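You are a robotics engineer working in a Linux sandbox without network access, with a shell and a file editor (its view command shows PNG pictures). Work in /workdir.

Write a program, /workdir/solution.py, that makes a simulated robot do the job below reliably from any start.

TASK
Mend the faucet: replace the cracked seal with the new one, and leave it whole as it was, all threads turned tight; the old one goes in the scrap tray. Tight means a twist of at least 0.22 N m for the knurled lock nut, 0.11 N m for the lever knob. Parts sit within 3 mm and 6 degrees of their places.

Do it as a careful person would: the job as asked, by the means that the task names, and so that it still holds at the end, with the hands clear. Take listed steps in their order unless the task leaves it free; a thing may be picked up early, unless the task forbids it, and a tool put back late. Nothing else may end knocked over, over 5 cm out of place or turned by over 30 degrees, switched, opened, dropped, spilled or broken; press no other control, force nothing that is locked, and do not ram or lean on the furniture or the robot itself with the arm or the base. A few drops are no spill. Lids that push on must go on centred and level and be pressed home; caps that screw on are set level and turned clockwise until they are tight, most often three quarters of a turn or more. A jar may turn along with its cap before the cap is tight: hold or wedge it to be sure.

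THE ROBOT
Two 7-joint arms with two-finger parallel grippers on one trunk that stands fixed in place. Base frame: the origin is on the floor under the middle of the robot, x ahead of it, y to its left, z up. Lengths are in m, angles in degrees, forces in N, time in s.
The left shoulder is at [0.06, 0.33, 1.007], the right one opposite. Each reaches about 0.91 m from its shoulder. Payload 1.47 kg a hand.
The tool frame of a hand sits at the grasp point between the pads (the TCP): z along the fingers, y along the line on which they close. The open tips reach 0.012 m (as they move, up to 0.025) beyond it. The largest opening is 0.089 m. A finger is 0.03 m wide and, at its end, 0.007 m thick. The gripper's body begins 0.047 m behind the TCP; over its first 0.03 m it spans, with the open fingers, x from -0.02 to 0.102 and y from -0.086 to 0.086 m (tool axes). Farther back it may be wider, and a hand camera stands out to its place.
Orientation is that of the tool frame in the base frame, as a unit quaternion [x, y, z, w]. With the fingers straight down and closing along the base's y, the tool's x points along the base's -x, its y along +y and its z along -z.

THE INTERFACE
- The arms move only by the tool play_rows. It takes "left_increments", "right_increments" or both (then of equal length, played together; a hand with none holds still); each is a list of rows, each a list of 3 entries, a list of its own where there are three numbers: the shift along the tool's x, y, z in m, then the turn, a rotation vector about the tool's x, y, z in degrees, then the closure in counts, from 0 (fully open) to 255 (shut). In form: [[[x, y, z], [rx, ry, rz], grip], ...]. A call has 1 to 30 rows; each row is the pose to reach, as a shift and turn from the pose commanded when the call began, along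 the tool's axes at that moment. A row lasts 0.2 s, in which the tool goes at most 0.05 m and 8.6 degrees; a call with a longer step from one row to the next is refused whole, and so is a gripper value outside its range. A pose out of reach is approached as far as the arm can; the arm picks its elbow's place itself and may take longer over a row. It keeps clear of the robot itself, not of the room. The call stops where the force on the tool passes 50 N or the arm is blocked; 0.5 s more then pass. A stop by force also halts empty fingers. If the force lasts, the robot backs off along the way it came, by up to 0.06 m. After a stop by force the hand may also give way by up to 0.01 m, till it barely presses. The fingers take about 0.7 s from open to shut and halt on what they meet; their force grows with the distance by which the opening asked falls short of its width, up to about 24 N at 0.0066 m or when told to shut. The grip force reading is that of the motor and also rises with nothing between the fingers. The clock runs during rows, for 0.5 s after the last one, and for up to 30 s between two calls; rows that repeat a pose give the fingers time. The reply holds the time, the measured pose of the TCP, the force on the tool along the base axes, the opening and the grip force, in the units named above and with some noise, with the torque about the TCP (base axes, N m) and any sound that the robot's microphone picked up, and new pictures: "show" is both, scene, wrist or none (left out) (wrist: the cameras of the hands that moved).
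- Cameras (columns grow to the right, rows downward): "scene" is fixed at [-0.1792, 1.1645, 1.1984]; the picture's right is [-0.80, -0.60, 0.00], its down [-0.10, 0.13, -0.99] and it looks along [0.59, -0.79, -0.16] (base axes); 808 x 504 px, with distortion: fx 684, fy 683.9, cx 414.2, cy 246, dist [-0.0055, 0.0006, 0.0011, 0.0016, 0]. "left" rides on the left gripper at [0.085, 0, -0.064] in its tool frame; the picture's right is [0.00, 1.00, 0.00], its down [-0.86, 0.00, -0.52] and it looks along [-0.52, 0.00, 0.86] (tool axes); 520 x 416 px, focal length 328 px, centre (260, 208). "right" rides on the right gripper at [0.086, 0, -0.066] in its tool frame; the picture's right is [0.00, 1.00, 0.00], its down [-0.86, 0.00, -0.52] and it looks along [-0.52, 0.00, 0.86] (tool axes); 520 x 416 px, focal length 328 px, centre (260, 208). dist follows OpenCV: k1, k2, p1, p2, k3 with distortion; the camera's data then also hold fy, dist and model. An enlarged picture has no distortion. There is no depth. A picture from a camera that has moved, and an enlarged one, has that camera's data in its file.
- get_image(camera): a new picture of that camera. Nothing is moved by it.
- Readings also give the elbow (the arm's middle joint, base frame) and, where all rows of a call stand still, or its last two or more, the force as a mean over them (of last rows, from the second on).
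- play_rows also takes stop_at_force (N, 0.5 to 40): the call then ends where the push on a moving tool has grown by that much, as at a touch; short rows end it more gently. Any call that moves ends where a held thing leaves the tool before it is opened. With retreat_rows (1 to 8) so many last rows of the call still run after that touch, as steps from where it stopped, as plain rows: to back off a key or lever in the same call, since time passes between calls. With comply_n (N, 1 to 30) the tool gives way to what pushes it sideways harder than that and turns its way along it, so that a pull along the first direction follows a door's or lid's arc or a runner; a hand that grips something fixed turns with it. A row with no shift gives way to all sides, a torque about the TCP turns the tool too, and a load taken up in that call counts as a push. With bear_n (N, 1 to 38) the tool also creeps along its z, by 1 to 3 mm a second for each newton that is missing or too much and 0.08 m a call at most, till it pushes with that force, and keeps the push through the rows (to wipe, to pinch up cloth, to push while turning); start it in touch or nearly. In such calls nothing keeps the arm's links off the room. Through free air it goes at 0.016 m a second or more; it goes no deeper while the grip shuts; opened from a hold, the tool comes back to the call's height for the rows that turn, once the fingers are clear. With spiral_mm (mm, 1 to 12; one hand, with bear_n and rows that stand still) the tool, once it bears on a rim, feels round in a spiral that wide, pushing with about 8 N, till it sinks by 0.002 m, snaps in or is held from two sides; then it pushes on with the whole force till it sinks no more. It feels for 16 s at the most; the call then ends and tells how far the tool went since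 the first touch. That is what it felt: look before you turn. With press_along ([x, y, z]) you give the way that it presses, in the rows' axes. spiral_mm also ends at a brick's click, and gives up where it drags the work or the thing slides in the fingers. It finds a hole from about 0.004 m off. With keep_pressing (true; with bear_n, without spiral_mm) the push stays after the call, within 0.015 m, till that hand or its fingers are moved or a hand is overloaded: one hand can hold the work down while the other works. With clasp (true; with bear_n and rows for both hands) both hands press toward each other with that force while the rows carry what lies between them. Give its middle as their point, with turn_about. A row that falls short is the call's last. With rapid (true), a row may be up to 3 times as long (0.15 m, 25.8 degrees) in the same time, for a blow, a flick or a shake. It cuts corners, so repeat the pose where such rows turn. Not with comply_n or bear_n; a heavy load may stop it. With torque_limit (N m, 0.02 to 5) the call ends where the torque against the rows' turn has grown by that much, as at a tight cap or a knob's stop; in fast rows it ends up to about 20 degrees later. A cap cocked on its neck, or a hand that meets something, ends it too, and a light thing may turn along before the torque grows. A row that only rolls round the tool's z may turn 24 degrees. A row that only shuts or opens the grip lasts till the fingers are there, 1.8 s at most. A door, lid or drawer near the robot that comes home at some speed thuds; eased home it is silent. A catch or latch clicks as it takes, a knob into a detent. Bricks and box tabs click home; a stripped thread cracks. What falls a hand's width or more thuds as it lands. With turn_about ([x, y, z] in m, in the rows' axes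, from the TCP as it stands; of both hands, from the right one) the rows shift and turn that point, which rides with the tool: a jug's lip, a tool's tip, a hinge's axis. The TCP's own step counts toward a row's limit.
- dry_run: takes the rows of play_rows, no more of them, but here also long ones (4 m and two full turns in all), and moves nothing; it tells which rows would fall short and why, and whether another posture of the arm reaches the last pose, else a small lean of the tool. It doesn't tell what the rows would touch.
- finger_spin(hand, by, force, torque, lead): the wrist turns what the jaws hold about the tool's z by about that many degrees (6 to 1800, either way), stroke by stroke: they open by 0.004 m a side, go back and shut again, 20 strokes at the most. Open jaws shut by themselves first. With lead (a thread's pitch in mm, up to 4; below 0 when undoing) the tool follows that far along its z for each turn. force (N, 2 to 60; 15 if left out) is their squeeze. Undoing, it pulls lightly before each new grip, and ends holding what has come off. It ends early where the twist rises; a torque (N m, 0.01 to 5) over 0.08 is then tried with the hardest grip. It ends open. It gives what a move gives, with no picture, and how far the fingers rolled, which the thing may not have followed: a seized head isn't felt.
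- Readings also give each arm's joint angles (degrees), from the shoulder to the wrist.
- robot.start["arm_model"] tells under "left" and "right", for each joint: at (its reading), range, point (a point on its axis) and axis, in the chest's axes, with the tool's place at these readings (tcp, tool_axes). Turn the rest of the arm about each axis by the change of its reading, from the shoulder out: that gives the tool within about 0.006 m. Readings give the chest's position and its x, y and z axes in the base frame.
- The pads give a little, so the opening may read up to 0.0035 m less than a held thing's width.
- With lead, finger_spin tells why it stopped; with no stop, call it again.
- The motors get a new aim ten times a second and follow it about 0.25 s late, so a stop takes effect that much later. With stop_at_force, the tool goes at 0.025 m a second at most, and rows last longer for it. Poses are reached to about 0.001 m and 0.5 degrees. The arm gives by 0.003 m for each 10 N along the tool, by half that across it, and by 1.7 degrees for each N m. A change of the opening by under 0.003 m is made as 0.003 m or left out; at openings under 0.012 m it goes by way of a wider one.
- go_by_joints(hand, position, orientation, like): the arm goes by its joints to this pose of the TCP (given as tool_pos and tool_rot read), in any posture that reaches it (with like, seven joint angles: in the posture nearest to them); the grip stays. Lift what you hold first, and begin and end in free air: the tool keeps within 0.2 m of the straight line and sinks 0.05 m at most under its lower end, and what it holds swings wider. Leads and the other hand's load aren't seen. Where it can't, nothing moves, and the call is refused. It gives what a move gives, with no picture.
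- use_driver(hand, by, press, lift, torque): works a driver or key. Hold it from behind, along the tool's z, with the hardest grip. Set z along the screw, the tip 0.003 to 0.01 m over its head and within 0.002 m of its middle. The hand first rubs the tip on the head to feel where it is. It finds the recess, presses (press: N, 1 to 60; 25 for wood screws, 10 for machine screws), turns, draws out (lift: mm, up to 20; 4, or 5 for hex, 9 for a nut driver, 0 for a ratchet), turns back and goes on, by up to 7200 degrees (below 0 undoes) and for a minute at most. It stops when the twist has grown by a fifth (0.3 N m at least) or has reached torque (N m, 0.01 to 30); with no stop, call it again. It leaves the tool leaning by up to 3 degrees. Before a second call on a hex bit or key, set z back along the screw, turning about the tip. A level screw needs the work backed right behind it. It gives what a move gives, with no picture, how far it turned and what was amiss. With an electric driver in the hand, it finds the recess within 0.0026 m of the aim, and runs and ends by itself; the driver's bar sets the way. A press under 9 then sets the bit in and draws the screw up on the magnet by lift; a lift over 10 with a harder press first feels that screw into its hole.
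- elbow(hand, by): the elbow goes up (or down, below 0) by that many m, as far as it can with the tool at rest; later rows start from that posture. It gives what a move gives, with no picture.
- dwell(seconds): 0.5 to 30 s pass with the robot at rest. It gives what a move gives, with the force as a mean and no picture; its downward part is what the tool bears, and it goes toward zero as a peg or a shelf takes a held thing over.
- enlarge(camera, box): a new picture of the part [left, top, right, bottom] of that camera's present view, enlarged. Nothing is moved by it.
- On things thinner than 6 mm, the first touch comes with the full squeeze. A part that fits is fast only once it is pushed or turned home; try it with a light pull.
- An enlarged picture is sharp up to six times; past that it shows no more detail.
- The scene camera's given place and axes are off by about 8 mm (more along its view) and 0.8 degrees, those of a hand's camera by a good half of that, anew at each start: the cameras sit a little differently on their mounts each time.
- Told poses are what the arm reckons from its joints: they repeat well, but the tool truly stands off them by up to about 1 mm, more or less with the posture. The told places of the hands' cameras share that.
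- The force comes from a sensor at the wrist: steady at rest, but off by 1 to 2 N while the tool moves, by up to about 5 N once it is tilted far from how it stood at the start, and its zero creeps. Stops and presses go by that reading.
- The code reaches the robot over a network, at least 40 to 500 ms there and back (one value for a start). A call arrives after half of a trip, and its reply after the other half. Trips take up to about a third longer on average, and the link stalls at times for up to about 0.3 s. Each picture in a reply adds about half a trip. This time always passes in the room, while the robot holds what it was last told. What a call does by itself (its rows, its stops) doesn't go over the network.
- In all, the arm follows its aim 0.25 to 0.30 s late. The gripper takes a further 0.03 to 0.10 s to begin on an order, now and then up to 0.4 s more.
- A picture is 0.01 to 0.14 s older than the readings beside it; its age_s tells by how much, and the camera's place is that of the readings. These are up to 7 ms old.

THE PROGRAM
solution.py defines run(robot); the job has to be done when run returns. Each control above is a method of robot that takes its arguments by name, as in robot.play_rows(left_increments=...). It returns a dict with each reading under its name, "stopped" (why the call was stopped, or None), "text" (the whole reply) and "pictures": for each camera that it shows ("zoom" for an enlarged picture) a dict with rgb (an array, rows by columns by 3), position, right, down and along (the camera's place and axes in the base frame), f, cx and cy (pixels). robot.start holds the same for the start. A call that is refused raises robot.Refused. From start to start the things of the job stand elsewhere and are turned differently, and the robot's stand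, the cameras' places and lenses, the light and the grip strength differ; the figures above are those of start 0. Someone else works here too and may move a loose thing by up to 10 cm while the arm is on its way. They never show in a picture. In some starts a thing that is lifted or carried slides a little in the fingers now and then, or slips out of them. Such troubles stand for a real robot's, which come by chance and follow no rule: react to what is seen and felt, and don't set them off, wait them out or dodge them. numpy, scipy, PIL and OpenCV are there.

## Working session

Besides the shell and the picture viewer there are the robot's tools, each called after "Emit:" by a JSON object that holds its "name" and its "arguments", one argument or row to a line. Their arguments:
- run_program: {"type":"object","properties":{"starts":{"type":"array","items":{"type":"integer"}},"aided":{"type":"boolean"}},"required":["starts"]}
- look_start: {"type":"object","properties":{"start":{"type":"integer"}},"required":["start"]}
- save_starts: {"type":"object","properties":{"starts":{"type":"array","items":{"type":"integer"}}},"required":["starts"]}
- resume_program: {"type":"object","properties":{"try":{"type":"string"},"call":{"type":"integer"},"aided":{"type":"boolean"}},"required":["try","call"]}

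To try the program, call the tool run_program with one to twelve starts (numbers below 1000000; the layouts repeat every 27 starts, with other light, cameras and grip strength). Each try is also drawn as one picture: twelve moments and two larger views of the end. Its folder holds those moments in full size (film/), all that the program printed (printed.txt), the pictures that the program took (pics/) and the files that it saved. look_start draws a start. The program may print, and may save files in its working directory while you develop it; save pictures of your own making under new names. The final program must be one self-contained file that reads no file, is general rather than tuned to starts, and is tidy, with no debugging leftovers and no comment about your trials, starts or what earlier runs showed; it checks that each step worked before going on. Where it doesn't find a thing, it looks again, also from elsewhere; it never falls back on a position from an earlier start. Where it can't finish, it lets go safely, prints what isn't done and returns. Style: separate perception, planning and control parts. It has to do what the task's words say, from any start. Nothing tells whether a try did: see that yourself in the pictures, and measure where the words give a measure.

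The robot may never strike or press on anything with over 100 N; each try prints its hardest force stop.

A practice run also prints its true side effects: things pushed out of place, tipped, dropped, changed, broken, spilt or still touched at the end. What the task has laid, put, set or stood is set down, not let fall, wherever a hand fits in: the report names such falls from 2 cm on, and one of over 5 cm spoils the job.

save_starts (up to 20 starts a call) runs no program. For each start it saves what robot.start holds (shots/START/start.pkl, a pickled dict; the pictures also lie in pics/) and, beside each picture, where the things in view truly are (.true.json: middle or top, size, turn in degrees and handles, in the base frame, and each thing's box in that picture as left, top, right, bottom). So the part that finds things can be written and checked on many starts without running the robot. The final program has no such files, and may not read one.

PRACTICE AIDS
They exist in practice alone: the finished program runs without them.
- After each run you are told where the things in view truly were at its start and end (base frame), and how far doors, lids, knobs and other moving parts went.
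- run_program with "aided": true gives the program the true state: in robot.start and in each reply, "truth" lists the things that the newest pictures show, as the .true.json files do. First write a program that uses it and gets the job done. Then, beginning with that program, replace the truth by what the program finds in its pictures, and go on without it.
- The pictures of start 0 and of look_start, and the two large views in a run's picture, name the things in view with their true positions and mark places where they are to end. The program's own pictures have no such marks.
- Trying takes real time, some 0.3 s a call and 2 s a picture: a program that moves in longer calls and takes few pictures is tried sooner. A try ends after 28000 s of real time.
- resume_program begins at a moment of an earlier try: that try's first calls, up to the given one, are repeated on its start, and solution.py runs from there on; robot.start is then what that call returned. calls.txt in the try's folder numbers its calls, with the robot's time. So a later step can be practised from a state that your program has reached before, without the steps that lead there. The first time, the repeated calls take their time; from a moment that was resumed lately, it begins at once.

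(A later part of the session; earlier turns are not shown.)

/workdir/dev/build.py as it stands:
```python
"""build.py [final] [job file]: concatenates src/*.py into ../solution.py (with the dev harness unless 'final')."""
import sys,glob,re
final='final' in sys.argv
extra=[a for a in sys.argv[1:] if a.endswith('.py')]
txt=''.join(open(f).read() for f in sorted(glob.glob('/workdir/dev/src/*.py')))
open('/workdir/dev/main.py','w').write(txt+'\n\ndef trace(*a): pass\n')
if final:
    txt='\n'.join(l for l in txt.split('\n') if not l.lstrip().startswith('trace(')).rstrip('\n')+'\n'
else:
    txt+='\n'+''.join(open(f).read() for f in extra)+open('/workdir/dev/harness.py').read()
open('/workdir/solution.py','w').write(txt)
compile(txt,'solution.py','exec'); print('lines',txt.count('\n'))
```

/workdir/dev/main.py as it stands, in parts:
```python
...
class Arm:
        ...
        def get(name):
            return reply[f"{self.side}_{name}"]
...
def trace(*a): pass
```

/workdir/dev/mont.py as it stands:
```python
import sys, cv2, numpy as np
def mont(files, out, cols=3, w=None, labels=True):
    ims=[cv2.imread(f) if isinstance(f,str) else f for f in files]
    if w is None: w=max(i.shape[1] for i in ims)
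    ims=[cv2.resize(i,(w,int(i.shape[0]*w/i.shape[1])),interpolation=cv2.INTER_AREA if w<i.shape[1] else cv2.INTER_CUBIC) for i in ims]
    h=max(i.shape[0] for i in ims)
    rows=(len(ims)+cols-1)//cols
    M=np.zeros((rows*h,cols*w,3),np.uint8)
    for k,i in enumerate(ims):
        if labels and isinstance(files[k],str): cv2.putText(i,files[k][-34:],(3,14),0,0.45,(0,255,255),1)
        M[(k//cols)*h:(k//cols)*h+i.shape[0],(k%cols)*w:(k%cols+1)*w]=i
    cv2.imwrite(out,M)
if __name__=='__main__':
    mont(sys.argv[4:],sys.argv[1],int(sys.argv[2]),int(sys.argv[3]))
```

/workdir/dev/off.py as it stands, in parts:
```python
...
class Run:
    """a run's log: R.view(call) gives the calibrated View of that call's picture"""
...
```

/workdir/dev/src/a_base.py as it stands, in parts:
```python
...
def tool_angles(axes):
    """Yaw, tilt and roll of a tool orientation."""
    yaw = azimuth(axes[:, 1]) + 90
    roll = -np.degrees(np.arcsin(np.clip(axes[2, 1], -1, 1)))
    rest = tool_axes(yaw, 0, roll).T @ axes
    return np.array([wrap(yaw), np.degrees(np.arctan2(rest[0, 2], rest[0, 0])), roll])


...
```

```bash
cd /workdir/runs; grep -hE "grip new seal" 049_*/trace.txt 050_*/trace.txt | awk '$6<0.048{print $6,$7}' | tr '\n' ';'; echo; for d in 049_* 050_*; do echo -n "$d: "; grep -E "held new seal" $d/trace.txt | sed -E 's/.*change \[([^]]*)\] \[([^]]*)\] ([0-9.]+).*/(\1|\2|\3)/' | sed -E 's/([0-9]\.[0-9])[0-9]+/\1/g; s/  */ /g' | tr '\n' ' '; echo; done
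```

```text
0.0372 2.7;0.0388 2.1;0.0376 28.1;0.0391 2.3;0.0391 2.9;0.0383 2.1;0.0367 2.1;0.0387 2.7;0.0391 2.3;0.0437 24.4;0.0388 2.4;0.0388 3.5;0.0388 2.9;0.0391 2.8;0.0389 1.8;0.0389 2;0.0372 2.6;0.0387 1.8;0.0394 2.9;0.0389 3;0.0376 27.9;0.0385 1.8;0.0392 3.4;0.0392 3;0.0372 28.3;0.038 3.3;0.0391 2.8;0.038 28;0.0388 3;0.0388 3.2;0.0388 2.7;0.0372 22.4;0.0392 1.9;0.0372 22.2;0.0388 3.2;0.0376 27.5;0.0365 2.9;0.0389 2.6;0.0389 2.9;0.0384 2.8;0.0387 2.7;
049_start37: ( 2.5 -0.4 1.9| 0. -0.5 -0. |0.5) ( 1.7 -0.5 1.1|-0. 0.2 0. |0.6) ( 2.0 -0.5 1.4| 0. -0. 0.|0.6) 
049_start55: ( 1.7 -0.1 2.1| 0. -0. -0.|0.5) ( 1.6 -0.1 1.9 |-0. -0.1 -0. |0.6) ( 1.6 -0.1 2.0|-0. 0. -0.|0.6) 
049_start57: ( 1.7 -0.1 3.0| 0. -0.1 -0. |0.6) ( 2.3 -0.1 2.9| 0. -0.5 0. |0.6) ( 1.7 -0.1 2.6| 0. -0. -0.|0.6) ( 1.9 -0.1 2.8| 0. -0.1 0. |0.6) 
049_start58: ( 2.3 -0.4 2.2| 0. -0.9 0. |0.5) ( 2.3 -0.2 1.6|-0. -0.6 -0. |0.4) ( 2.2 -0.3 1.5| 0. -0.5 -0. |0.5) ( 2.1 -0.4 1.4| 0. -0.2 -0. |0.5) 
049_start59: ( 1.5 -0.6 0.4|-0. -0.3 -0. |0.5) ( 0.8 -0.5 -0.1|0. 0.2 0. |0.6) ( 1.1 -0.6 0.1|-0. -0. 0.|0.6) 
049_start60: ( 2.7 -0.3 2.2| 0. -0. -0.|0.5) ( 1.8 -0.3 -1.6|-0. 0.7 -0. |0.6) ( 1.8 -0.3 -1.6|-0. 0.8 -0. |0.6) 
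049_start61: (0.2 0.5 0.2|0. 0.2 0. |0.4) (0.7 0.5 0.5|-0. -0.2 -0. |0.6) (0.6 0.5 0.4|-0. -0.1 -0. |0.6) 
049_start62: (1.8 0.5 1.7| 0. -0.3 0. |0.5) (1.7 0.5 1.3| 0. -0.3 0. |0.5) (1.4 0.5 1.0|-0. 0.1 -0. |0.6) (1.4 0.5 1.1|-0. -0. 0.|0.6) 
049_start63: (0.2 0.4 1.4| 0. -0.1 0. |0.5) (0.3 0.4 1.4| 0. 0. -0.|0.6) (0.3 0.4 1.5|-0. 0. -0.|0.6) 
049_start64: ( 2.7 -0.1 1.7 | 0. -0.6 0. |0.5) ( 2.1 -0.1 1.1 |-0. -0. -0.|0.6) ( 2.5 -0.1 1.5| 0. -0.3 0. |0.6) 
049_start65: (1.0 0.4 0.5|-0. 0.1 0. |0.5) ( 0.3 0.3 -0.1|-0. 0.7 0. |0.5) (0.4 0.3 0.0|-0. 0.8 0. |0.5) 
049_start66: (-0.0 -0.4 0.5| 0. -0. -0.|0.6) ( 0.3 -0.5 0.7|-0. -0. -0.|0.5) ( 0.3 -0.5 0.7| 0. -0.1 -0. |0.6) ( 0.3 -0.6 0.6|-0. -0.1 -0. |0.6) 
050_start67: (1.6 0.8 2.0|-0. -0.6 0. |0.5) (0.9 0.7 1.5| 0. 0.1 -0. |0.6) (1.1 0.7 1.6 |0. 0. 0.|0.6) 
050_start81: (-0.2 -0.0 0.7|0. 0. 0.|0.5) (-0.0 -0.1 0.9|-0. 0. -0.|0.6) (-0.1 -0.0 0.8|0. 0.1 0. |0.6) 
050_start82: ( 0.2 -0.0 1.6|-0. -0.4 -0. |0.5) ( 0.4 -0.0 1.9|-0. -0.3 -0. |0.6) ( 0.2 -0.1 1.7|-0. -0.1 -0. |0.6) 
050_start83: 
050_start84: ( 0.2 -0.2 0.8| 0. -0.1 -0. |0.6) ( 1.3 -0.2 1.5| 0. -0.6 -0. |0.6) ( 1.3 -0.2 1.4| 0. -0.5 -0. |0.6) ( 1.7 -0.2 1.8| 0. -0.8 -0. |0.6) 
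050_start85: ( 1.8 -0.1 1.4| 0. 0.1 -0. |0.5) ( 2.6 -0.1 2.2| 0. -0.2 0. |0.5) ( 2.3 -0.1 2.0|-0. 0.1 -0. |0.6) ( 2.6 -0.1 2.3| 0. -0.1 0. |0.6) ( 2.0 -0.1 1.5|-0. 0.1 -0. |0.5) ( 1.3 -0.1 1.0 |-0. 0.7 -0. |0.6) ( 1.7 -0.1 1.4|-0. 0.5 -0. |0.6) 
050_start86: (0.0 0.3 0.5|-0. 0.1 -0. |0.5) (-0.1 0.3 0.4 |-0. 0.2 -0. |0.6) (1.1 0.3 0.8|-0. -0.1 0. |0.5) (1.5 0.3 0.9|-0. -0.1 0. |0.6) (1.8 0.2 1.2|-0. -0.2 0. |0.6) 
050_start87: (0.7 0.2 1.0|-0. -0.3 -0. |0.6) (0.0 0.3 0.3|0. 0.1 0. |0.6) (0.0 0.2 0.3|-0. 0.1 -0. |0.6) 
050_start88: ( 1.6 -0.0 1.0|-0. 0. 0.|0.4) ( 0.9 -0.0 0.3|-0. 0.6 0. |0.5) ( 1.0 -0.0 0.5 |-0. 0.3 0. |0.5) 
050_start89: ( 1.5 -0.0 0.7|0. 0.3 0. |0.6) (1.2 0.0 0.7|-0. 0.2 -0. |0.5) (1.6 0.0 1.0| 0. 0. -0.|0.6) ( 1.7 -0.0 1.2| 0. -0.1 0. |0.6) 
050_start90: (3.5 0.6 1.2| 0. -0.3 -0. |0.5) (3.2 0.6 1.1|0. 0. 0.|0.6) (3.1 0.6 1.0| 0. 0. -0.|0.6) 
050_start91: (1.5 0.6 2.1| 0. -0.5 0. |0.5) (1.0 0.6 1.7| 0. -0.2 0. |0.6) (1.1 0.6 1.8| 0. -0.3 -0. |0.6) 
```

```bash
cd /workdir/dev; python3 build.py
cat > summ.sh <<'E'
cd /workdir/runs
for d in $1_*; do echo "== $d $(wc -l < $d/calls.txt) $(grep -E '\] yaws' $d/trace.txt | cut -d' ' -f6) $(head -1 $d/printed.txt | cut -c1-90)"; grep -E "^.{0,14}(dropped|swept|spout yaw|enter spout|forms)|SOUND" $d/trace.txt | sed 's/  */ /g' | awk '/spout yaw/{printf "yaw %s; ", $5; next} /enter spout/{printf "e%.0f ", $5*1000; next} /forms/{printf "f:%s ", $5; next} /SOUND/{printf "THUD "; next} {printf "\n  %s\n", substr($0,1,90)}' ; echo; done
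E
```

```text
lines 2283
```

Emit:
{"name": "run_program", "arguments": {
  "starts": [92,93,94,108,109,110,111,112,113,114,115,116],
  "aided": true
}}

```text
start 92: the program ran to its end; ended at 1433 s after 724 calls; force stops 0; side effects: none; picture: runs/051_start92/film.png
truly, at the start (base frame, m): new seal middle [0.654, 0.322, 0.744], turned -169.0 degrees; swivel spout middle [0.641, 0.288, 0.868], turned -70.0 degrees; blue top seal middle [0.67, 0.21, 0.871], turned -90.0 degrees; glide ring middle [0.67, 0.21, 0.88], turned -90.0 degrees; dome cover middle [0.67, 0.21, 0.905], turned -90.0 degrees; faucet lever middle [0.67, 0.179, 0.923], turned -90.0 degrees; knurled lock nut middle [0.67, 0.21, 0.891], turned -90.0 degrees; lever knob middle [0.67, 0.21, 0.943], turned -90.0 degrees; cracked seal middle [0.67, 0.21, 0.812], turned -90.0 degrees; scrap tray top [0.581, 0.002, 0.743], turned -148.0 degrees
truly, at the end (base frame, m): new seal middle [0.67, 0.209, 0.812], turned 146.0 degrees; swivel spout middle [0.641, 0.288, 0.868], turned -70.0 degrees; blue top seal middle [0.669, 0.21, 0.871], turned -90.0 degrees; glide ring middle [0.67, 0.209, 0.88], turned -82.0 degrees; dome cover middle [0.67, 0.21, 0.905], turned -105.0 degrees; faucet lever middle [0.67, 0.178, 0.923], turned -90.0 degrees; knurled lock nut middle [0.67, 0.21, 0.891], turned 19.0 degrees; lever knob middle [0.67, 0.21, 0.943], turned -149.0 degrees; cracked seal middle [0.572, -0.001, 0.748], turned -111.0 degrees; scrap tray top [0.581, 0.002, 0.743], turned -148.0 degrees; scrap tray middle [0.581, 0.002, 0.754], turned -148.0 degrees; cabinet floor panel middle [0.605, -0.522, 0.749], turned -90.0 degrees
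The faucet is mended.
calls 724 pics 82 sim 1432.9 real 1515 cpu 37

start 93: the program ran to its end; ended at 1524 s after 730 calls; force stops 0; side effects: none; picture: runs/051_start93/film.png
truly, at the start (base frame, m): new seal middle [0.728, -0.046, 0.744], turned 178.0 degrees; swivel spout middle [0.641, 0.188, 0.868], turned -70.0 degrees; blue top seal middle [0.67, 0.11, 0.871], turned -90.0 degrees; glide ring middle [0.67, 0.11, 0.88], turned -90.0 degrees; dome cover middle [0.67, 0.11, 0.905], turned -90.0 degrees; faucet lever middle [0.67, 0.079, 0.923], turned -90.0 degrees; knurled lock nut middle [0.67, 0.11, 0.891], turned -90.0 degrees; lever knob middle [0.67, 0.11, 0.943], turned -90.0 degrees; cracked seal middle [0.67, 0.11, 0.812], turned -90.0 degrees; scrap tray top [0.573, -0.082, 0.743], turned 80.0 degrees
truly, at the end (base frame, m): new seal middle [0.669, 0.11, 0.812], turned -57.0 degrees; swivel spout middle [0.642, 0.188, 0.868], turned -71.0 degrees; glide ring middle [0.67, 0.109, 0.88], turned -89.0 degrees; dome cover middle [0.67, 0.11, 0.905], turned -111.0 degrees; faucet lever middle [0.67, 0.078, 0.923], turned -90.0 degrees; knurled lock nut middle [0.67, 0.11, 0.891], turned 41.0 degrees; lever knob middle [0.67, 0.11, 0.943], turned -150.0 degrees; cracked seal middle [0.573, -0.072, 0.748], turned 144.0 degrees; scrap tray top [0.573, -0.082, 0.743], turned 80.0 degrees; scrap tray middle [0.573, -0.082, 0.754], turned 80.0 degrees; leg socket middle [0.51, -0.397, 0.762], turned 0.0 degrees; cabinet floor panel middle [0.605, -0.622, 0.749], turned -90.0 degrees
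The faucet is mended.
calls 730 pics 77 sim 1524.4 real 1600 cpu 31

start 94: the program ran to its end; ended at 1667 s after 847 calls; force stops 0; side effects: none; picture: runs/051_start94/film.png
truly, at the start (base frame, m): new seal middle [0.579, 0.13, 0.744], turned 75.0 degrees; swivel spout middle [0.568, 0.269, 0.868], turned -25.0 degrees; blue top seal middle [0.644, 0.233, 0.871], turned -45.0 degrees; glide ring middle [0.644, 0.233, 0.88], turned -45.0 degrees; dome cover middle [0.644, 0.233, 0.905], turned -45.0 degrees; faucet lever middle [0.666, 0.211, 0.923], turned -45.0 degrees; knurled lock nut middle [0.644, 0.233, 0.891], turned -45.0 degrees; lever knob middle [0.644, 0.233, 0.943], turned -45.0 degrees; cracked seal middle [0.644, 0.233, 0.812], turned -45.0 degrees; scrap tray top [0.827, 0.014, 0.743], turned -45.0 degrees
truly, at the end (base frame, m): new seal middle [0.644, 0.233, 0.812], turned 124.0 degrees; swivel spout middle [0.568, 0.269, 0.868], turned -26.0 degrees; blue top seal middle [0.644, 0.233, 0.871], turned -47.0 degrees; glide ring middle [0.644, 0.233, 0.88], turned -32.0 degrees; dome cover middle [0.644, 0.233, 0.905], turned -43.0 degrees; faucet lever middle [0.666, 0.211, 0.923], turned -45.0 degrees; knurled lock nut middle [0.644, 0.233, 0.891], turned 119.0 degrees; lever knob middle [0.644, 0.233, 0.943], turned -101.0 degrees; cracked seal middle [0.824, 0.019, 0.748], turned -136.0 degrees; scrap tray top [0.827, 0.014, 0.743], turned -45.0 degrees; scrap tray middle [0.827, 0.014, 0.754], turned -45.0 degrees
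The faucet is mended.
calls 847 pics 101 sim 1666.7 real 1714 cpu 39

start 108: the program ran to its end; ended at 1606 s after 824 calls; force stops 0; side effects: none; picture: runs/051_start108/film.png
truly, at the start (base frame, m): new seal middle [0.517, 0.151, 0.744], turned -81.0 degrees; swivel spout middle [0.641, 0.338, 0.868], turned -70.0 degrees; blue top seal middle [0.67, 0.26, 0.871], turned -90.0 degrees; glide ring middle [0.67, 0.26, 0.88], turned -90.0 degrees; dome cover middle [0.67, 0.26, 0.905], turned -90.0 degrees; faucet lever middle [0.67, 0.229, 0.923], turned -90.0 degrees; knurled lock nut middle [0.67, 0.26, 0.891], turned -90.0 degrees; lever knob middle [0.67, 0.26, 0.943], turned -90.0 degrees; cracked seal middle [0.67, 0.26, 0.812], turned -90.0 degrees; scrap tray top [0.692, 0.075, 0.743], turned 30.0 degrees; leg socket middle [0.51, -0.165, 0.762], turned 0.0 degrees
truly, at the end (base frame, m): new seal middle [0.67, 0.26, 0.812], turned -11.0 degrees; swivel spout middle [0.643, 0.339, 0.868], turned -71.0 degrees; blue top seal middle [0.67, 0.259, 0.871], turned -92.0 degrees; glide ring middle [0.67, 0.259, 0.88], turned -90.0 degrees; dome cover middle [0.67, 0.26, 0.905], turned -95.0 degrees; faucet lever middle [0.671, 0.229, 0.923], turned -89.0 degrees; knurled lock nut middle [0.67, 0.26, 0.891], turned 11.0 degrees; lever knob middle [0.67, 0.26, 0.943], turned -179.0 degrees; cracked seal middle [0.683, 0.074, 0.748], turned -113.0 degrees; scrap tray middle [0.692, 0.075, 0.754], turned 30.0 degrees; cabinet leg middle [0.655, -0.692, 0.787], turned -90.0 degrees; faucet leaflet middle [0.969, 0.131, 0.873], turned -79.0 degrees; cabinet floor panel middle [0.605, -0.472, 0.749], turned -90.0 degrees
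The faucet is mended.
calls 824 pics 83 sim 1606.4 real 1736 cpu 37

start 109: the program ran to its end; ended at 1481 s after 726 calls; force stops 0; side effects: none; picture: runs/051_start109/film.png
truly, at the start (base frame, m): new seal middle [0.626, -0.004, 0.744], turned 81.0 degrees; swivel spout middle [0.641, 0.238, 0.868], turned -70.0 degrees; blue top seal middle [0.67, 0.16, 0.871], turned -90.0 degrees; glide ring middle [0.67, 0.16, 0.88], turned -90.0 degrees; dome cover middle [0.67, 0.16, 0.905], turned -90.0 degrees; faucet lever middle [0.67, 0.129, 0.923], turned -90.0 degrees; knurled lock nut middle [0.67, 0.16, 0.891], turned -90.0 degrees; lever knob middle [0.67, 0.16, 0.943], turned -90.0 degrees; cracked seal middle [0.67, 0.16, 0.812], turned -90.0 degrees; scrap tray top [0.645, -0.125, 0.743], turned -90.0 degrees
truly, at the end (base frame, m): new seal middle [0.669, 0.161, 0.812], turned 151.0 degrees; swivel spout middle [0.642, 0.238, 0.868], turned -70.0 degrees; blue top seal middle [0.67, 0.159, 0.871], turned -92.0 degrees; glide ring middle [0.67, 0.159, 0.88], turned -90.0 degrees; dome cover middle [0.67, 0.161, 0.905], turned -91.0 degrees; faucet lever middle [0.67, 0.129, 0.923], turned -89.0 degrees; knurled lock nut middle [0.67, 0.16, 0.891], turned -21.0 degrees; lever knob middle [0.67, 0.16, 0.943], turned -149.0 degrees; cracked seal middle [0.635, -0.124, 0.748], turned -139.0 degrees; scrap tray top [0.645, -0.126, 0.743], turned -90.0 degrees; cabinet floor panel middle [0.605, -0.572, 0.749], turned -90.0 degrees; faucet leaflet middle [0.938, -0.012, 0.873], turned -73.0 degrees; scrap tray middle [0.645, -0.126, 0.754], turned -90.0 degrees; leg socket middle [0.51, -0.347, 0.762], turned 0.0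 degrees
The faucet is mended.
calls 726 pics 73 sim 1480.8 real 1595 cpu 29

start 110: the program ran to its end; ended at 727 s after 378 calls; force stops 0; side effects: none; picture: runs/051_start110/film.png
truly, at the start (base frame, m): new seal middle [0.627, 0.015, 0.744], turned -108.0 degrees; swivel spout middle [0.568, 0.198, 0.868], turned -25.0 degrees; blue top seal middle [0.643, 0.163, 0.871], turned -45.0 degrees; glide ring middle [0.643, 0.163, 0.88], turned -45.0 degrees; dome cover middle [0.644, 0.162, 0.905], turned -45.0 degrees; faucet lever middle [0.666, 0.14, 0.923], turned -45.0 degrees; knurled lock nut middle [0.644, 0.162, 0.891], turned -45.0 degrees; lever knob middle [0.644, 0.162, 0.943], turned -45.0 degrees; cracked seal middle [0.644, 0.162, 0.812], turned -45.0 degrees; scrap tray top [0.827, -0.057, 0.743], turned -45.0 degrees
truly, at the end (base frame, m): new seal middle [0.627, 0.015, 0.744], turned -108.0 degrees; swivel spout middle [0.546, 0.276, 0.802], turned 46.0 degrees; blue top seal middle [0.604, 0.336, 0.807], turned 26.0 degrees; glide ring middle [0.716, 0.299, 0.744], turned -31.0 degrees; dome cover middle [0.652, 0.458, 0.747], turned -17.0 degrees; faucet lever middle [0.467, 0.059, 0.751], turned -77.0 degrees; knurled lock nut middle [0.539, 0.443, 0.746], turned 74.0 degrees; lever knob middle [0.539, 0.058, 0.75], turned -150.0 degrees; cracked seal middle [0.832, -0.066, 0.748], turned -133.0 degrees; scrap tray top [0.827, -0.057, 0.743], turned -45.0 degrees; scrap tray middle [0.827, -0.057, 0.754], turned -45.0 degrees; leg socket middle [0.903, -0.179, 0.762], turned 45.0 degrees; toe kick clip middle [0.983, -0.104, 0.75], turned -57.0 degrees; leg socket middle [0.831, -0.251, 0.762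], turned 45.0 degrees; leg socket middle [0.961, -0.237, 0.762], turned 45.0 degrees; toe kick clip middle [1.038, -0.158, 0.75], turned -37.0 degrees
Stopped: the arm was stopped on its way (stopped in row 5 (left hand): the arm was blocked; the commanded pose is now the measured one). Not done: put the cracked seal in the scrap tray; fit the new seal; put back the spout and its top seal; put back the glide ring; put back the knurled lock nut; put back the dome cover; put back the faucet lever; put back the lever knob; take the hand clear.
calls 378 pics 32 sim 726.8 real 815 cpu 15

start 111: the program ran to its end; ended at 1485 s after 759 calls; force stops 0; side effects: none; picture: runs/051_start111/film.png
truly, at the start (base frame, m): new seal middle [0.676, -0.149, 0.744], turned 161.0 degrees; swivel spout middle [0.568, 0.127, 0.868], turned -25.0 degrees; blue top seal middle [0.643, 0.092, 0.871], turned -45.0 degrees; glide ring middle [0.643, 0.092, 0.88], turned -45.0 degrees; dome cover middle [0.643, 0.092, 0.905], turned -45.0 degrees; faucet lever middle [0.666, 0.07, 0.923], turned -45.0 degrees; knurled lock nut middle [0.643, 0.092, 0.891], turned -45.0 degrees; lever knob middle [0.643, 0.092, 0.943], turned -45.0 degrees; cracked seal middle [0.643, 0.092, 0.812], turned -45.0 degrees; scrap tray top [0.766, -0.036, 0.743], turned 162.0 degrees
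truly, at the end (base frame, m): new seal middle [0.643, 0.092, 0.812], turned -166.0 degrees; swivel spout middle [0.568, 0.127, 0.868], turned -25.0 degrees; blue top seal middle [0.644, 0.091, 0.871], turned -46.0 degrees; glide ring middle [0.644, 0.091, 0.88], turned -55.0 degrees; dome cover middle [0.644, 0.091, 0.905], turned -46.0 degrees; faucet lever middle [0.666, 0.07, 0.923], turned -44.0 degrees; knurled lock nut middle [0.643, 0.092, 0.891], turned 73.0 degrees; lever knob middle [0.643, 0.092, 0.943], turned -103.0 degrees; cracked seal middle [0.759, -0.037, 0.748], turned -91.0 degrees; scrap tray top [0.766, -0.036, 0.743], turned 162.0 degrees; scrap tray middle [0.766, -0.036, 0.754], turned 162.0 degrees; faucet leaflet middle [0.969, 0.138, 0.873], turned -47.0 degrees
The faucet is mended.
calls 759 pics 81 sim 1485.0 real 1653 cpu 33

start 112: the program ran to its end; ended at 1583 s after 733 calls; force stops 0; side effects: none; picture: runs/051_start112/film.png
truly, at the start (base frame, m): new seal middle [0.733, -0.009, 0.744], turned 0.0 degrees; swivel spout middle [0.641, 0.288, 0.868], turned -70.0 degrees; blue top seal middle [0.67, 0.21, 0.871], turned -90.0 degrees; glide ring middle [0.67, 0.21, 0.88], turned -90.0 degrees; dome cover middle [0.67, 0.21, 0.905], turned -90.0 degrees; faucet lever middle [0.67, 0.179, 0.923], turned -90.0 degrees; knurled lock nut middle [0.67, 0.21, 0.891], turned -90.0 degrees; lever knob middle [0.67, 0.21, 0.943], turned -90.0 degrees; cracked seal middle [0.67, 0.21, 0.812], turned -90.0 degrees; scrap tray top [0.557, 0.014, 0.743], turned -149.0 degrees
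truly, at the end (base frame, m): new seal middle [0.669, 0.21, 0.812], turned 42.0 degrees; swivel spout middle [0.643, 0.289, 0.868], turned -71.0 degrees; blue top seal middle [0.67, 0.21, 0.871], turned -92.0 degrees; glide ring middle [0.67, 0.209, 0.88], turned -91.0 degrees; dome cover middle [0.67, 0.21, 0.905], turned -105.0 degrees; faucet lever middle [0.67, 0.178, 0.923], turned -89.0 degrees; knurled lock nut middle [0.67, 0.21, 0.891], turned 19.0 degrees; lever knob middle [0.67, 0.21, 0.943], turned -149.0 degrees; cracked seal middle [0.55, 0.009, 0.748], turned -103.0 degrees; scrap tray top [0.557, 0.014, 0.743], turned -149.0 degrees; scrap tray middle [0.557, 0.014, 0.754], turned -149.0 degrees; faucet leaflet middle [0.925, 0.05, 0.873], turned -104.0 degrees; cabinet floor panel middle [0.605, -0.522, 0.749], turned -90.0 degrees
The faucet is mended.
calls 733 pics 80 sim 1582.7 real 1652 cpu 36

start 113: the program ran to its end; ended at 1518 s after 758 calls; force stops 0; side effects: none; picture: runs/051_start113/film.png
truly, at the start (base frame, m): new seal middle [0.489, 0.139, 0.744], turned -39.0 degrees; swivel spout middle [0.641, 0.188, 0.868], turned -70.0 degrees; blue top seal middle [0.67, 0.11, 0.871], turned -90.0 degrees; glide ring middle [0.67, 0.11, 0.88], turned -90.0 degrees; dome cover middle [0.67, 0.11, 0.905], turned -90.0 degrees; faucet lever middle [0.67, 0.079, 0.923], turned -90.0 degrees; knurled lock nut middle [0.67, 0.11, 0.891], turned -90.0 degrees; lever knob middle [0.67, 0.11, 0.943], turned -90.0 degrees; cracked seal middle [0.67, 0.11, 0.812], turned -90.0 degrees; scrap tray top [0.645, -0.175, 0.743], turned -90.0 degrees
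truly, at the end (base frame, m): new seal middle [0.669, 0.11, 0.812], turned 16.0 degrees; swivel spout middle [0.641, 0.188, 0.868], turned -70.0 degrees; blue top seal middle [0.67, 0.109, 0.871], turned -91.0 degrees; glide ring middle [0.67, 0.109, 0.88], turned -89.0 degrees; dome cover middle [0.67, 0.11, 0.905], turned -90.0 degrees; faucet lever middle [0.67, 0.079, 0.923], turned -91.0 degrees; knurled lock nut middle [0.67, 0.11, 0.891], turned 26.0 degrees; lever knob middle [0.67, 0.11, 0.943], turned -147.0 degrees; cracked seal middle [0.637, -0.172, 0.748], turned -140.0 degrees; scrap tray top [0.645, -0.175, 0.743], turned -90.0 degrees; leg socket middle [0.51, -0.397, 0.762], turned 0.0 degrees; cabinet floor panel middle [0.605, -0.622, 0.749], turned -90.0 degrees; scrap tray middle [0.645, -0.175, 0.754], turned -90.0 degrees; leg socket middle [0.612, -0.397, 0.762], turned 0.0 degrees
The faucet is mended.
calls 758 pics 74 sim 1518.1 real 1688 cpu 29

start 114: the program ran to its end; ended at 1548 s after 773 calls; force stops 0; side effects: none; picture: runs/051_start114/film.png
truly, at the start (base frame, m): new seal middle [0.603, 0.048, 0.744], turned -57.0 degrees; swivel spout middle [0.641, 0.238, 0.868], turned -70.0 degrees; blue top seal middle [0.67, 0.16, 0.871], turned -90.0 degrees; glide ring middle [0.67, 0.16, 0.88], turned -90.0 degrees; dome cover middle [0.67, 0.16, 0.905], turned -90.0 degrees; faucet lever middle [0.67, 0.129, 0.923], turned -90.0 degrees; knurled lock nut middle [0.67, 0.16, 0.891], turned -90.0 degrees; lever knob middle [0.67, 0.16, 0.943], turned -90.0 degrees; cracked seal middle [0.67, 0.16, 0.812], turned -90.0 degrees; scrap tray top [0.612, -0.07, 0.743], turned -13.0 degrees
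truly, at the end (base frame, m): swivel spout middle [0.641, 0.238, 0.868], turned -70.0 degrees; glide ring middle [0.67, 0.159, 0.88], turned -90.0 degrees; dome cover middle [0.67, 0.16, 0.905], turned -4.0 degrees; faucet lever middle [0.671, 0.129, 0.923], turned -89.0 degrees; knurled lock nut middle [0.67, 0.16, 0.891], turned 34.0 degrees; lever knob middle [0.67, 0.16, 0.943], turned -150.0 degrees; cracked seal middle [0.602, -0.071, 0.748], turned -126.0 degrees; scrap tray top [0.612, -0.071, 0.743], turned -13.0 degrees; scrap tray middle [0.612, -0.071, 0.754], turned -13.0 degrees; faucet leaflet middle [0.922, -0.03, 0.873], turned -93.0 degrees; cabinet floor panel middle [0.605, -0.572, 0.749], turned -90.0 degrees; leg socket middle [0.51, -0.347, 0.762], turned 0.0 degrees
The faucet is mended.
calls 773 pics 85 sim 1548.3 real 1639 cpu 33

start 115: the program ran to its end; ended at 1442 s after 715 calls; force stops 0; side effects: none; picture: runs/051_start115/film.png
truly, at the start (base frame, m): new seal middle [0.607, 0.193, 0.744], turned -171.0 degrees; swivel spout middle [0.641, 0.138, 0.868], turned -70.0 degrees; blue top seal middle [0.67, 0.06, 0.871], turned -90.0 degrees; glide ring middle [0.67, 0.06, 0.88], turned -90.0 degrees; dome cover middle [0.67, 0.06, 0.905], turned -90.0 degrees; faucet lever middle [0.67, 0.029, 0.923], turned -90.0 degrees; knurled lock nut middle [0.67, 0.06, 0.891], turned -90.0 degrees; lever knob middle [0.67, 0.06, 0.943], turned -90.0 degrees; cracked seal middle [0.67, 0.06, 0.812], turned -90.0 degrees; scrap tray top [0.645, -0.225, 0.743], turned -90.0 degrees
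truly, at the end (base frame, m): new seal middle [0.669, 0.06, 0.812], turned -106.0 degrees; swivel spout middle [0.642, 0.138, 0.868], turned -70.0 degrees; blue top seal middle [0.67, 0.059, 0.871], turned -90.0 degrees; glide ring middle [0.67, 0.059, 0.88], turned -90.0 degrees; dome cover middle [0.67, 0.061, 0.905], turned -90.0 degrees; faucet lever middle [0.67, 0.029, 0.923], turned -91.0 degrees; knurled lock nut middle [0.67, 0.06, 0.891], turned 37.0 degrees; lever knob middle [0.67, 0.06, 0.943], turned -150.0 degrees; cracked seal middle [0.64, -0.217, 0.748], turned -162.0 degrees; scrap tray top [0.645, -0.225, 0.743], turned -90.0 degrees; leg socket middle [0.51, -0.447, 0.762], turned 0.0 degrees; cabinet floor panel middle [0.605, -0.672, 0.749], turned -90.0 degrees; leg socket middle [0.51, -0.365, 0.762], turned 0.0 degrees; leg socket middle [0.612, -0.447, 0.762], turned 0.0 degrees; scrap tray middle [0.645, -0.225, 0.754], turned -90.0 degrees
The faucet is mended.
calls 715 pics 74 sim 1442.2 real 1564 cpu 30

start 116: the program ran to its end; ended at 1491 s after 717 calls; force stops 0; side effects: none; picture: runs/051_start116/film.png
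truly, at the start (base frame, m): new seal middle [0.71, -0.048, 0.744], turned -90.0 degrees; swivel spout middle [0.641, 0.238, 0.868], turned -70.0 degrees; blue top seal middle [0.67, 0.16, 0.871], turned -90.0 degrees; glide ring middle [0.67, 0.16, 0.88], turned -90.0 degrees; dome cover middle [0.67, 0.16, 0.905], turned -90.0 degrees; faucet lever middle [0.67, 0.129, 0.923], turned -90.0 degrees; knurled lock nut middle [0.67, 0.16, 0.891], turned -90.0 degrees; lever knob middle [0.67, 0.16, 0.943], turned -90.0 degrees; cracked seal middle [0.67, 0.16, 0.812], turned -90.0 degrees; scrap tray top [0.594, -0.009, 0.743], turned 15.0 degrees
truly, at the end (base frame, m): new seal middle [0.67, 0.161, 0.813], turned 38.0 degrees; swivel spout middle [0.642, 0.238, 0.868], turned -70.0 degrees; blue top seal middle [0.67, 0.159, 0.871], turned -91.0 degrees; glide ring middle [0.67, 0.159, 0.88], turned -90.0 degrees; dome cover middle [0.67, 0.16, 0.905], turned -90.0 degrees; faucet lever middle [0.67, 0.128, 0.923], turned -91.0 degrees; knurled lock nut middle [0.67, 0.16, 0.891], turned 55.0 degrees; lever knob middle [0.67, 0.16, 0.943], turned -146.0 degrees; cracked seal middle [0.588, -0.012, 0.748], turned -111.0 degrees; scrap tray top [0.594, -0.009, 0.743], turned 15.0 degrees; scrap tray middle [0.594, -0.009, 0.754], turned 15.0 degrees; cabinet floor panel middle [0.605, -0.572, 0.749], turned -90.0 degrees; leg socket middle [0.51, -0.347, 0.762], turned 0.0 degrees
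The faucet is mended.
calls 717 pics 76 sim 1491.1 real 1580 cpu 31
```

```bash
cd /workdir
tail -16 runs/051_start110/trace.txt | cut -c1-220; tail -9 runs/051_start110/calls.txt; cd dev; python3 - <<'E'
from off import *
R=Run('051_start110')
for i in range(len(R.log)-12,len(R.log)):
    n,k,r=R.log[i]
    if 'left_tool_pos' in r: print(i,n,len(k.get('left_increments',[])),np.round(r['left_tool_pos'],4),tool_angles(Rotation.from_quat(r['left_tool_rot']).as_matrix()).round(1),r['left_joint angles'],r['left_elbow'],r['left_force'],r['left_gripper_width'],(r['stopped'] or '')[:60])
print(R.log[0][2]['arm_model']['left']['range'],R.log[0][2]['chest position'])
E
```

```text
[343 655s] tray (112.71306610107422, 113.56980895996094) <[ 0.8264 -0.0564  0.74  ] yaw 44.9 lean 0.0> 0.6448
[348 666s] elbow [ 70.2  21.9 -52.4 101.5 -11.3  50.3  67.3]
[350 668s] at [0.6345 0.1558 0.994 ] [39.  30.2 -0.1] [ 63.1  18.8 -43.3 101.8 -17.7  50.7  71.7]
[353 672s] post [0.6526 0.6139 0.    ] 0.5774
[356 678s] at old seal [ 0.2327 -0.0501  0.2709] [ 76.6  47.9 -51.7 112.7 -60.3  32.6 132.2]
[357 680s] grip cracked seal 0.0511 27.7 [-0.2  0.2  0.3]
[359 687s] side [0.6328 0.1542 0.9107] stopped in row 8 (le
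[360 689s] shoulder [0.6332 0.154  0.9057] stopped in row 8 (le
[363 695s] grip cracked seal 0.0511 28 [ 1.8 -1.8  2.3]
[366 701s] old seal up 0.0256
[366 701s] elbow [ 63.1  17.4 -40.4 106.2 -37.4  47.   87.6]
[367 702s] elbow [ 63.1  17.3 -40.4 106.2 -37.4  47.   87.6]
[372 712s] at [ 0.8172 -0.0477  0.8894] [-41.6  40.1  -0.2] [ 17.4  65.3  16.6  47.1  -1.6  30.6 -21.1]
      TRUE cracked seal [ 0.821 -0.052  0.875] yaw -130.0 tilt 14
      STOP[374] stopped in row 5 (left hand): the arm was blocked; the commanded pose is now the measured one
      STOP[375] stopped in row 3 (left hand): the arm was blocked; the commanded pose is now the measured one
370 708.7 s play_rows
371 710.9 s play_rows
372 712.2 s play_rows
373 712.4 s get_image
374 714.4 s play_rows
375 715.6 s play_rows
376 716.9 s play_rows
377 723.7 s play_rows
378 726.8 s play_rows
367 elbow 0 [0.6406 0.1608 0.9944] [38.8 42.3  0. ] [63.1, 17.3, -40.4, 106.2, -37.4, 47.0, 87.6] [0.1471, 0.2329, 1.2751] [-0.2, 0.1, 0.1] 0.0256 
368 elbow 0 [0.6406 0.1608 0.9944] [38.8 42.3  0. ] [63.1, 17.3, -40.4, 106.2, -37.4, 47.0, 87.6] [0.1471, 0.2329, 1.2751] [-0.3, -0.2, 0.3] 0.0256 
369 play_rows 17 [ 0.8166 -0.048   0.9949] [-41.6  40.1  -0.2] [19.6, 64.3, 16.0, 31.0, -2.2, 47.2, -18.9] [0.3251, 0.22, 1.088] [0.4, 0.2, 0.3] 0.0256 
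370 play_rows 3 [ 0.8169 -0.0479  0.9939] [-42.1  40.   -0.1] [19.5, 64.6, 16.3, 30.6, -2.0, 47.4, -19.6] [0.325, 0.2211, 1.0871] [0.1, 0.1, 0.4] 0.0256 
371 play_rows 7 [ 0.8171 -0.0476  0.889 ] [-42.1  40.   -0.1] [17.2, 65.4, 17.0, 46.9, -1.5, 30.9, -21.8] [0.3301, 0.23, 1.0829] [0.6, -0.2, 0.2] 0.0256 
372 play_rows 3 [ 0.8172 -0.0477  0.8894] [-41.6  40.1  -0.2] [17.4, 65.3, 16.6, 47.1, -1.6, 30.6, -21.1] [0.3299, 0.2299, 1.084] [0.3, 0.1, 0.7] 0.0256 
374 play_rows 5 [ 0.8173 -0.0515  0.8082] [-41.8  40.3   0.3] [18.2, 74.0, 16.7, 44.6, -1.9, 24.3, -23.1] [0.336, 0.2229, 1.0391] [0.4, -0.1, 0.3] 0.0256 stopped in row 5 (left hand): the arm was blocked; the comma
375 play_rows 14 [ 0.8172 -0.0526  0.8056] [-41.7  40.3   0.3] [18.4, 74.5, 16.7, 44.0, -1.9, 24.2, -23.0] [0.3361, 0.222, 1.0369] [0.4, 0.2, 0.4] 0.0256 stopped in row 3 (left hand): the arm was blocked; the comma
376 play_rows 2 [ 0.8174 -0.0524  0.8062] [-41.7  40.3   0.3] [18.4, 74.5, 16.7, 43.9, -1.9, 24.3, -23.0] [0.3361, 0.222, 1.0369] [0.0, 0.0, 0.7] 0.0416 
377 play_rows 30 [ 0.8174 -0.0524  0.9557] [-41.7  40.3   0.3] [18.9, 63.3, 15.9, 39.8, -1.9, 39.2, -19.7] [0.324, 0.225, 1.094] [0.3, 0.2, 0.2] 0.0416 
378 play_rows 17 [ 0.8149 -0.0506  1.0105] [-41.7  40.3   0.3] [21.0, 66.6, 15.2, 24.2, -2.1, 51.1, -18.9] [0.325, 0.2129, 1.0768] [0.5, 0.0, 0.3] 0.0416 
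[[-175.0, 175.0], [-116.0, 118.0], [-175.0, 175.0], [-3.0, 181.0], [-175.0, 175.0], [-95.0, 178.0], [-175.0, 175.0]] [0.0001, -0.0001, 1.0069]
```

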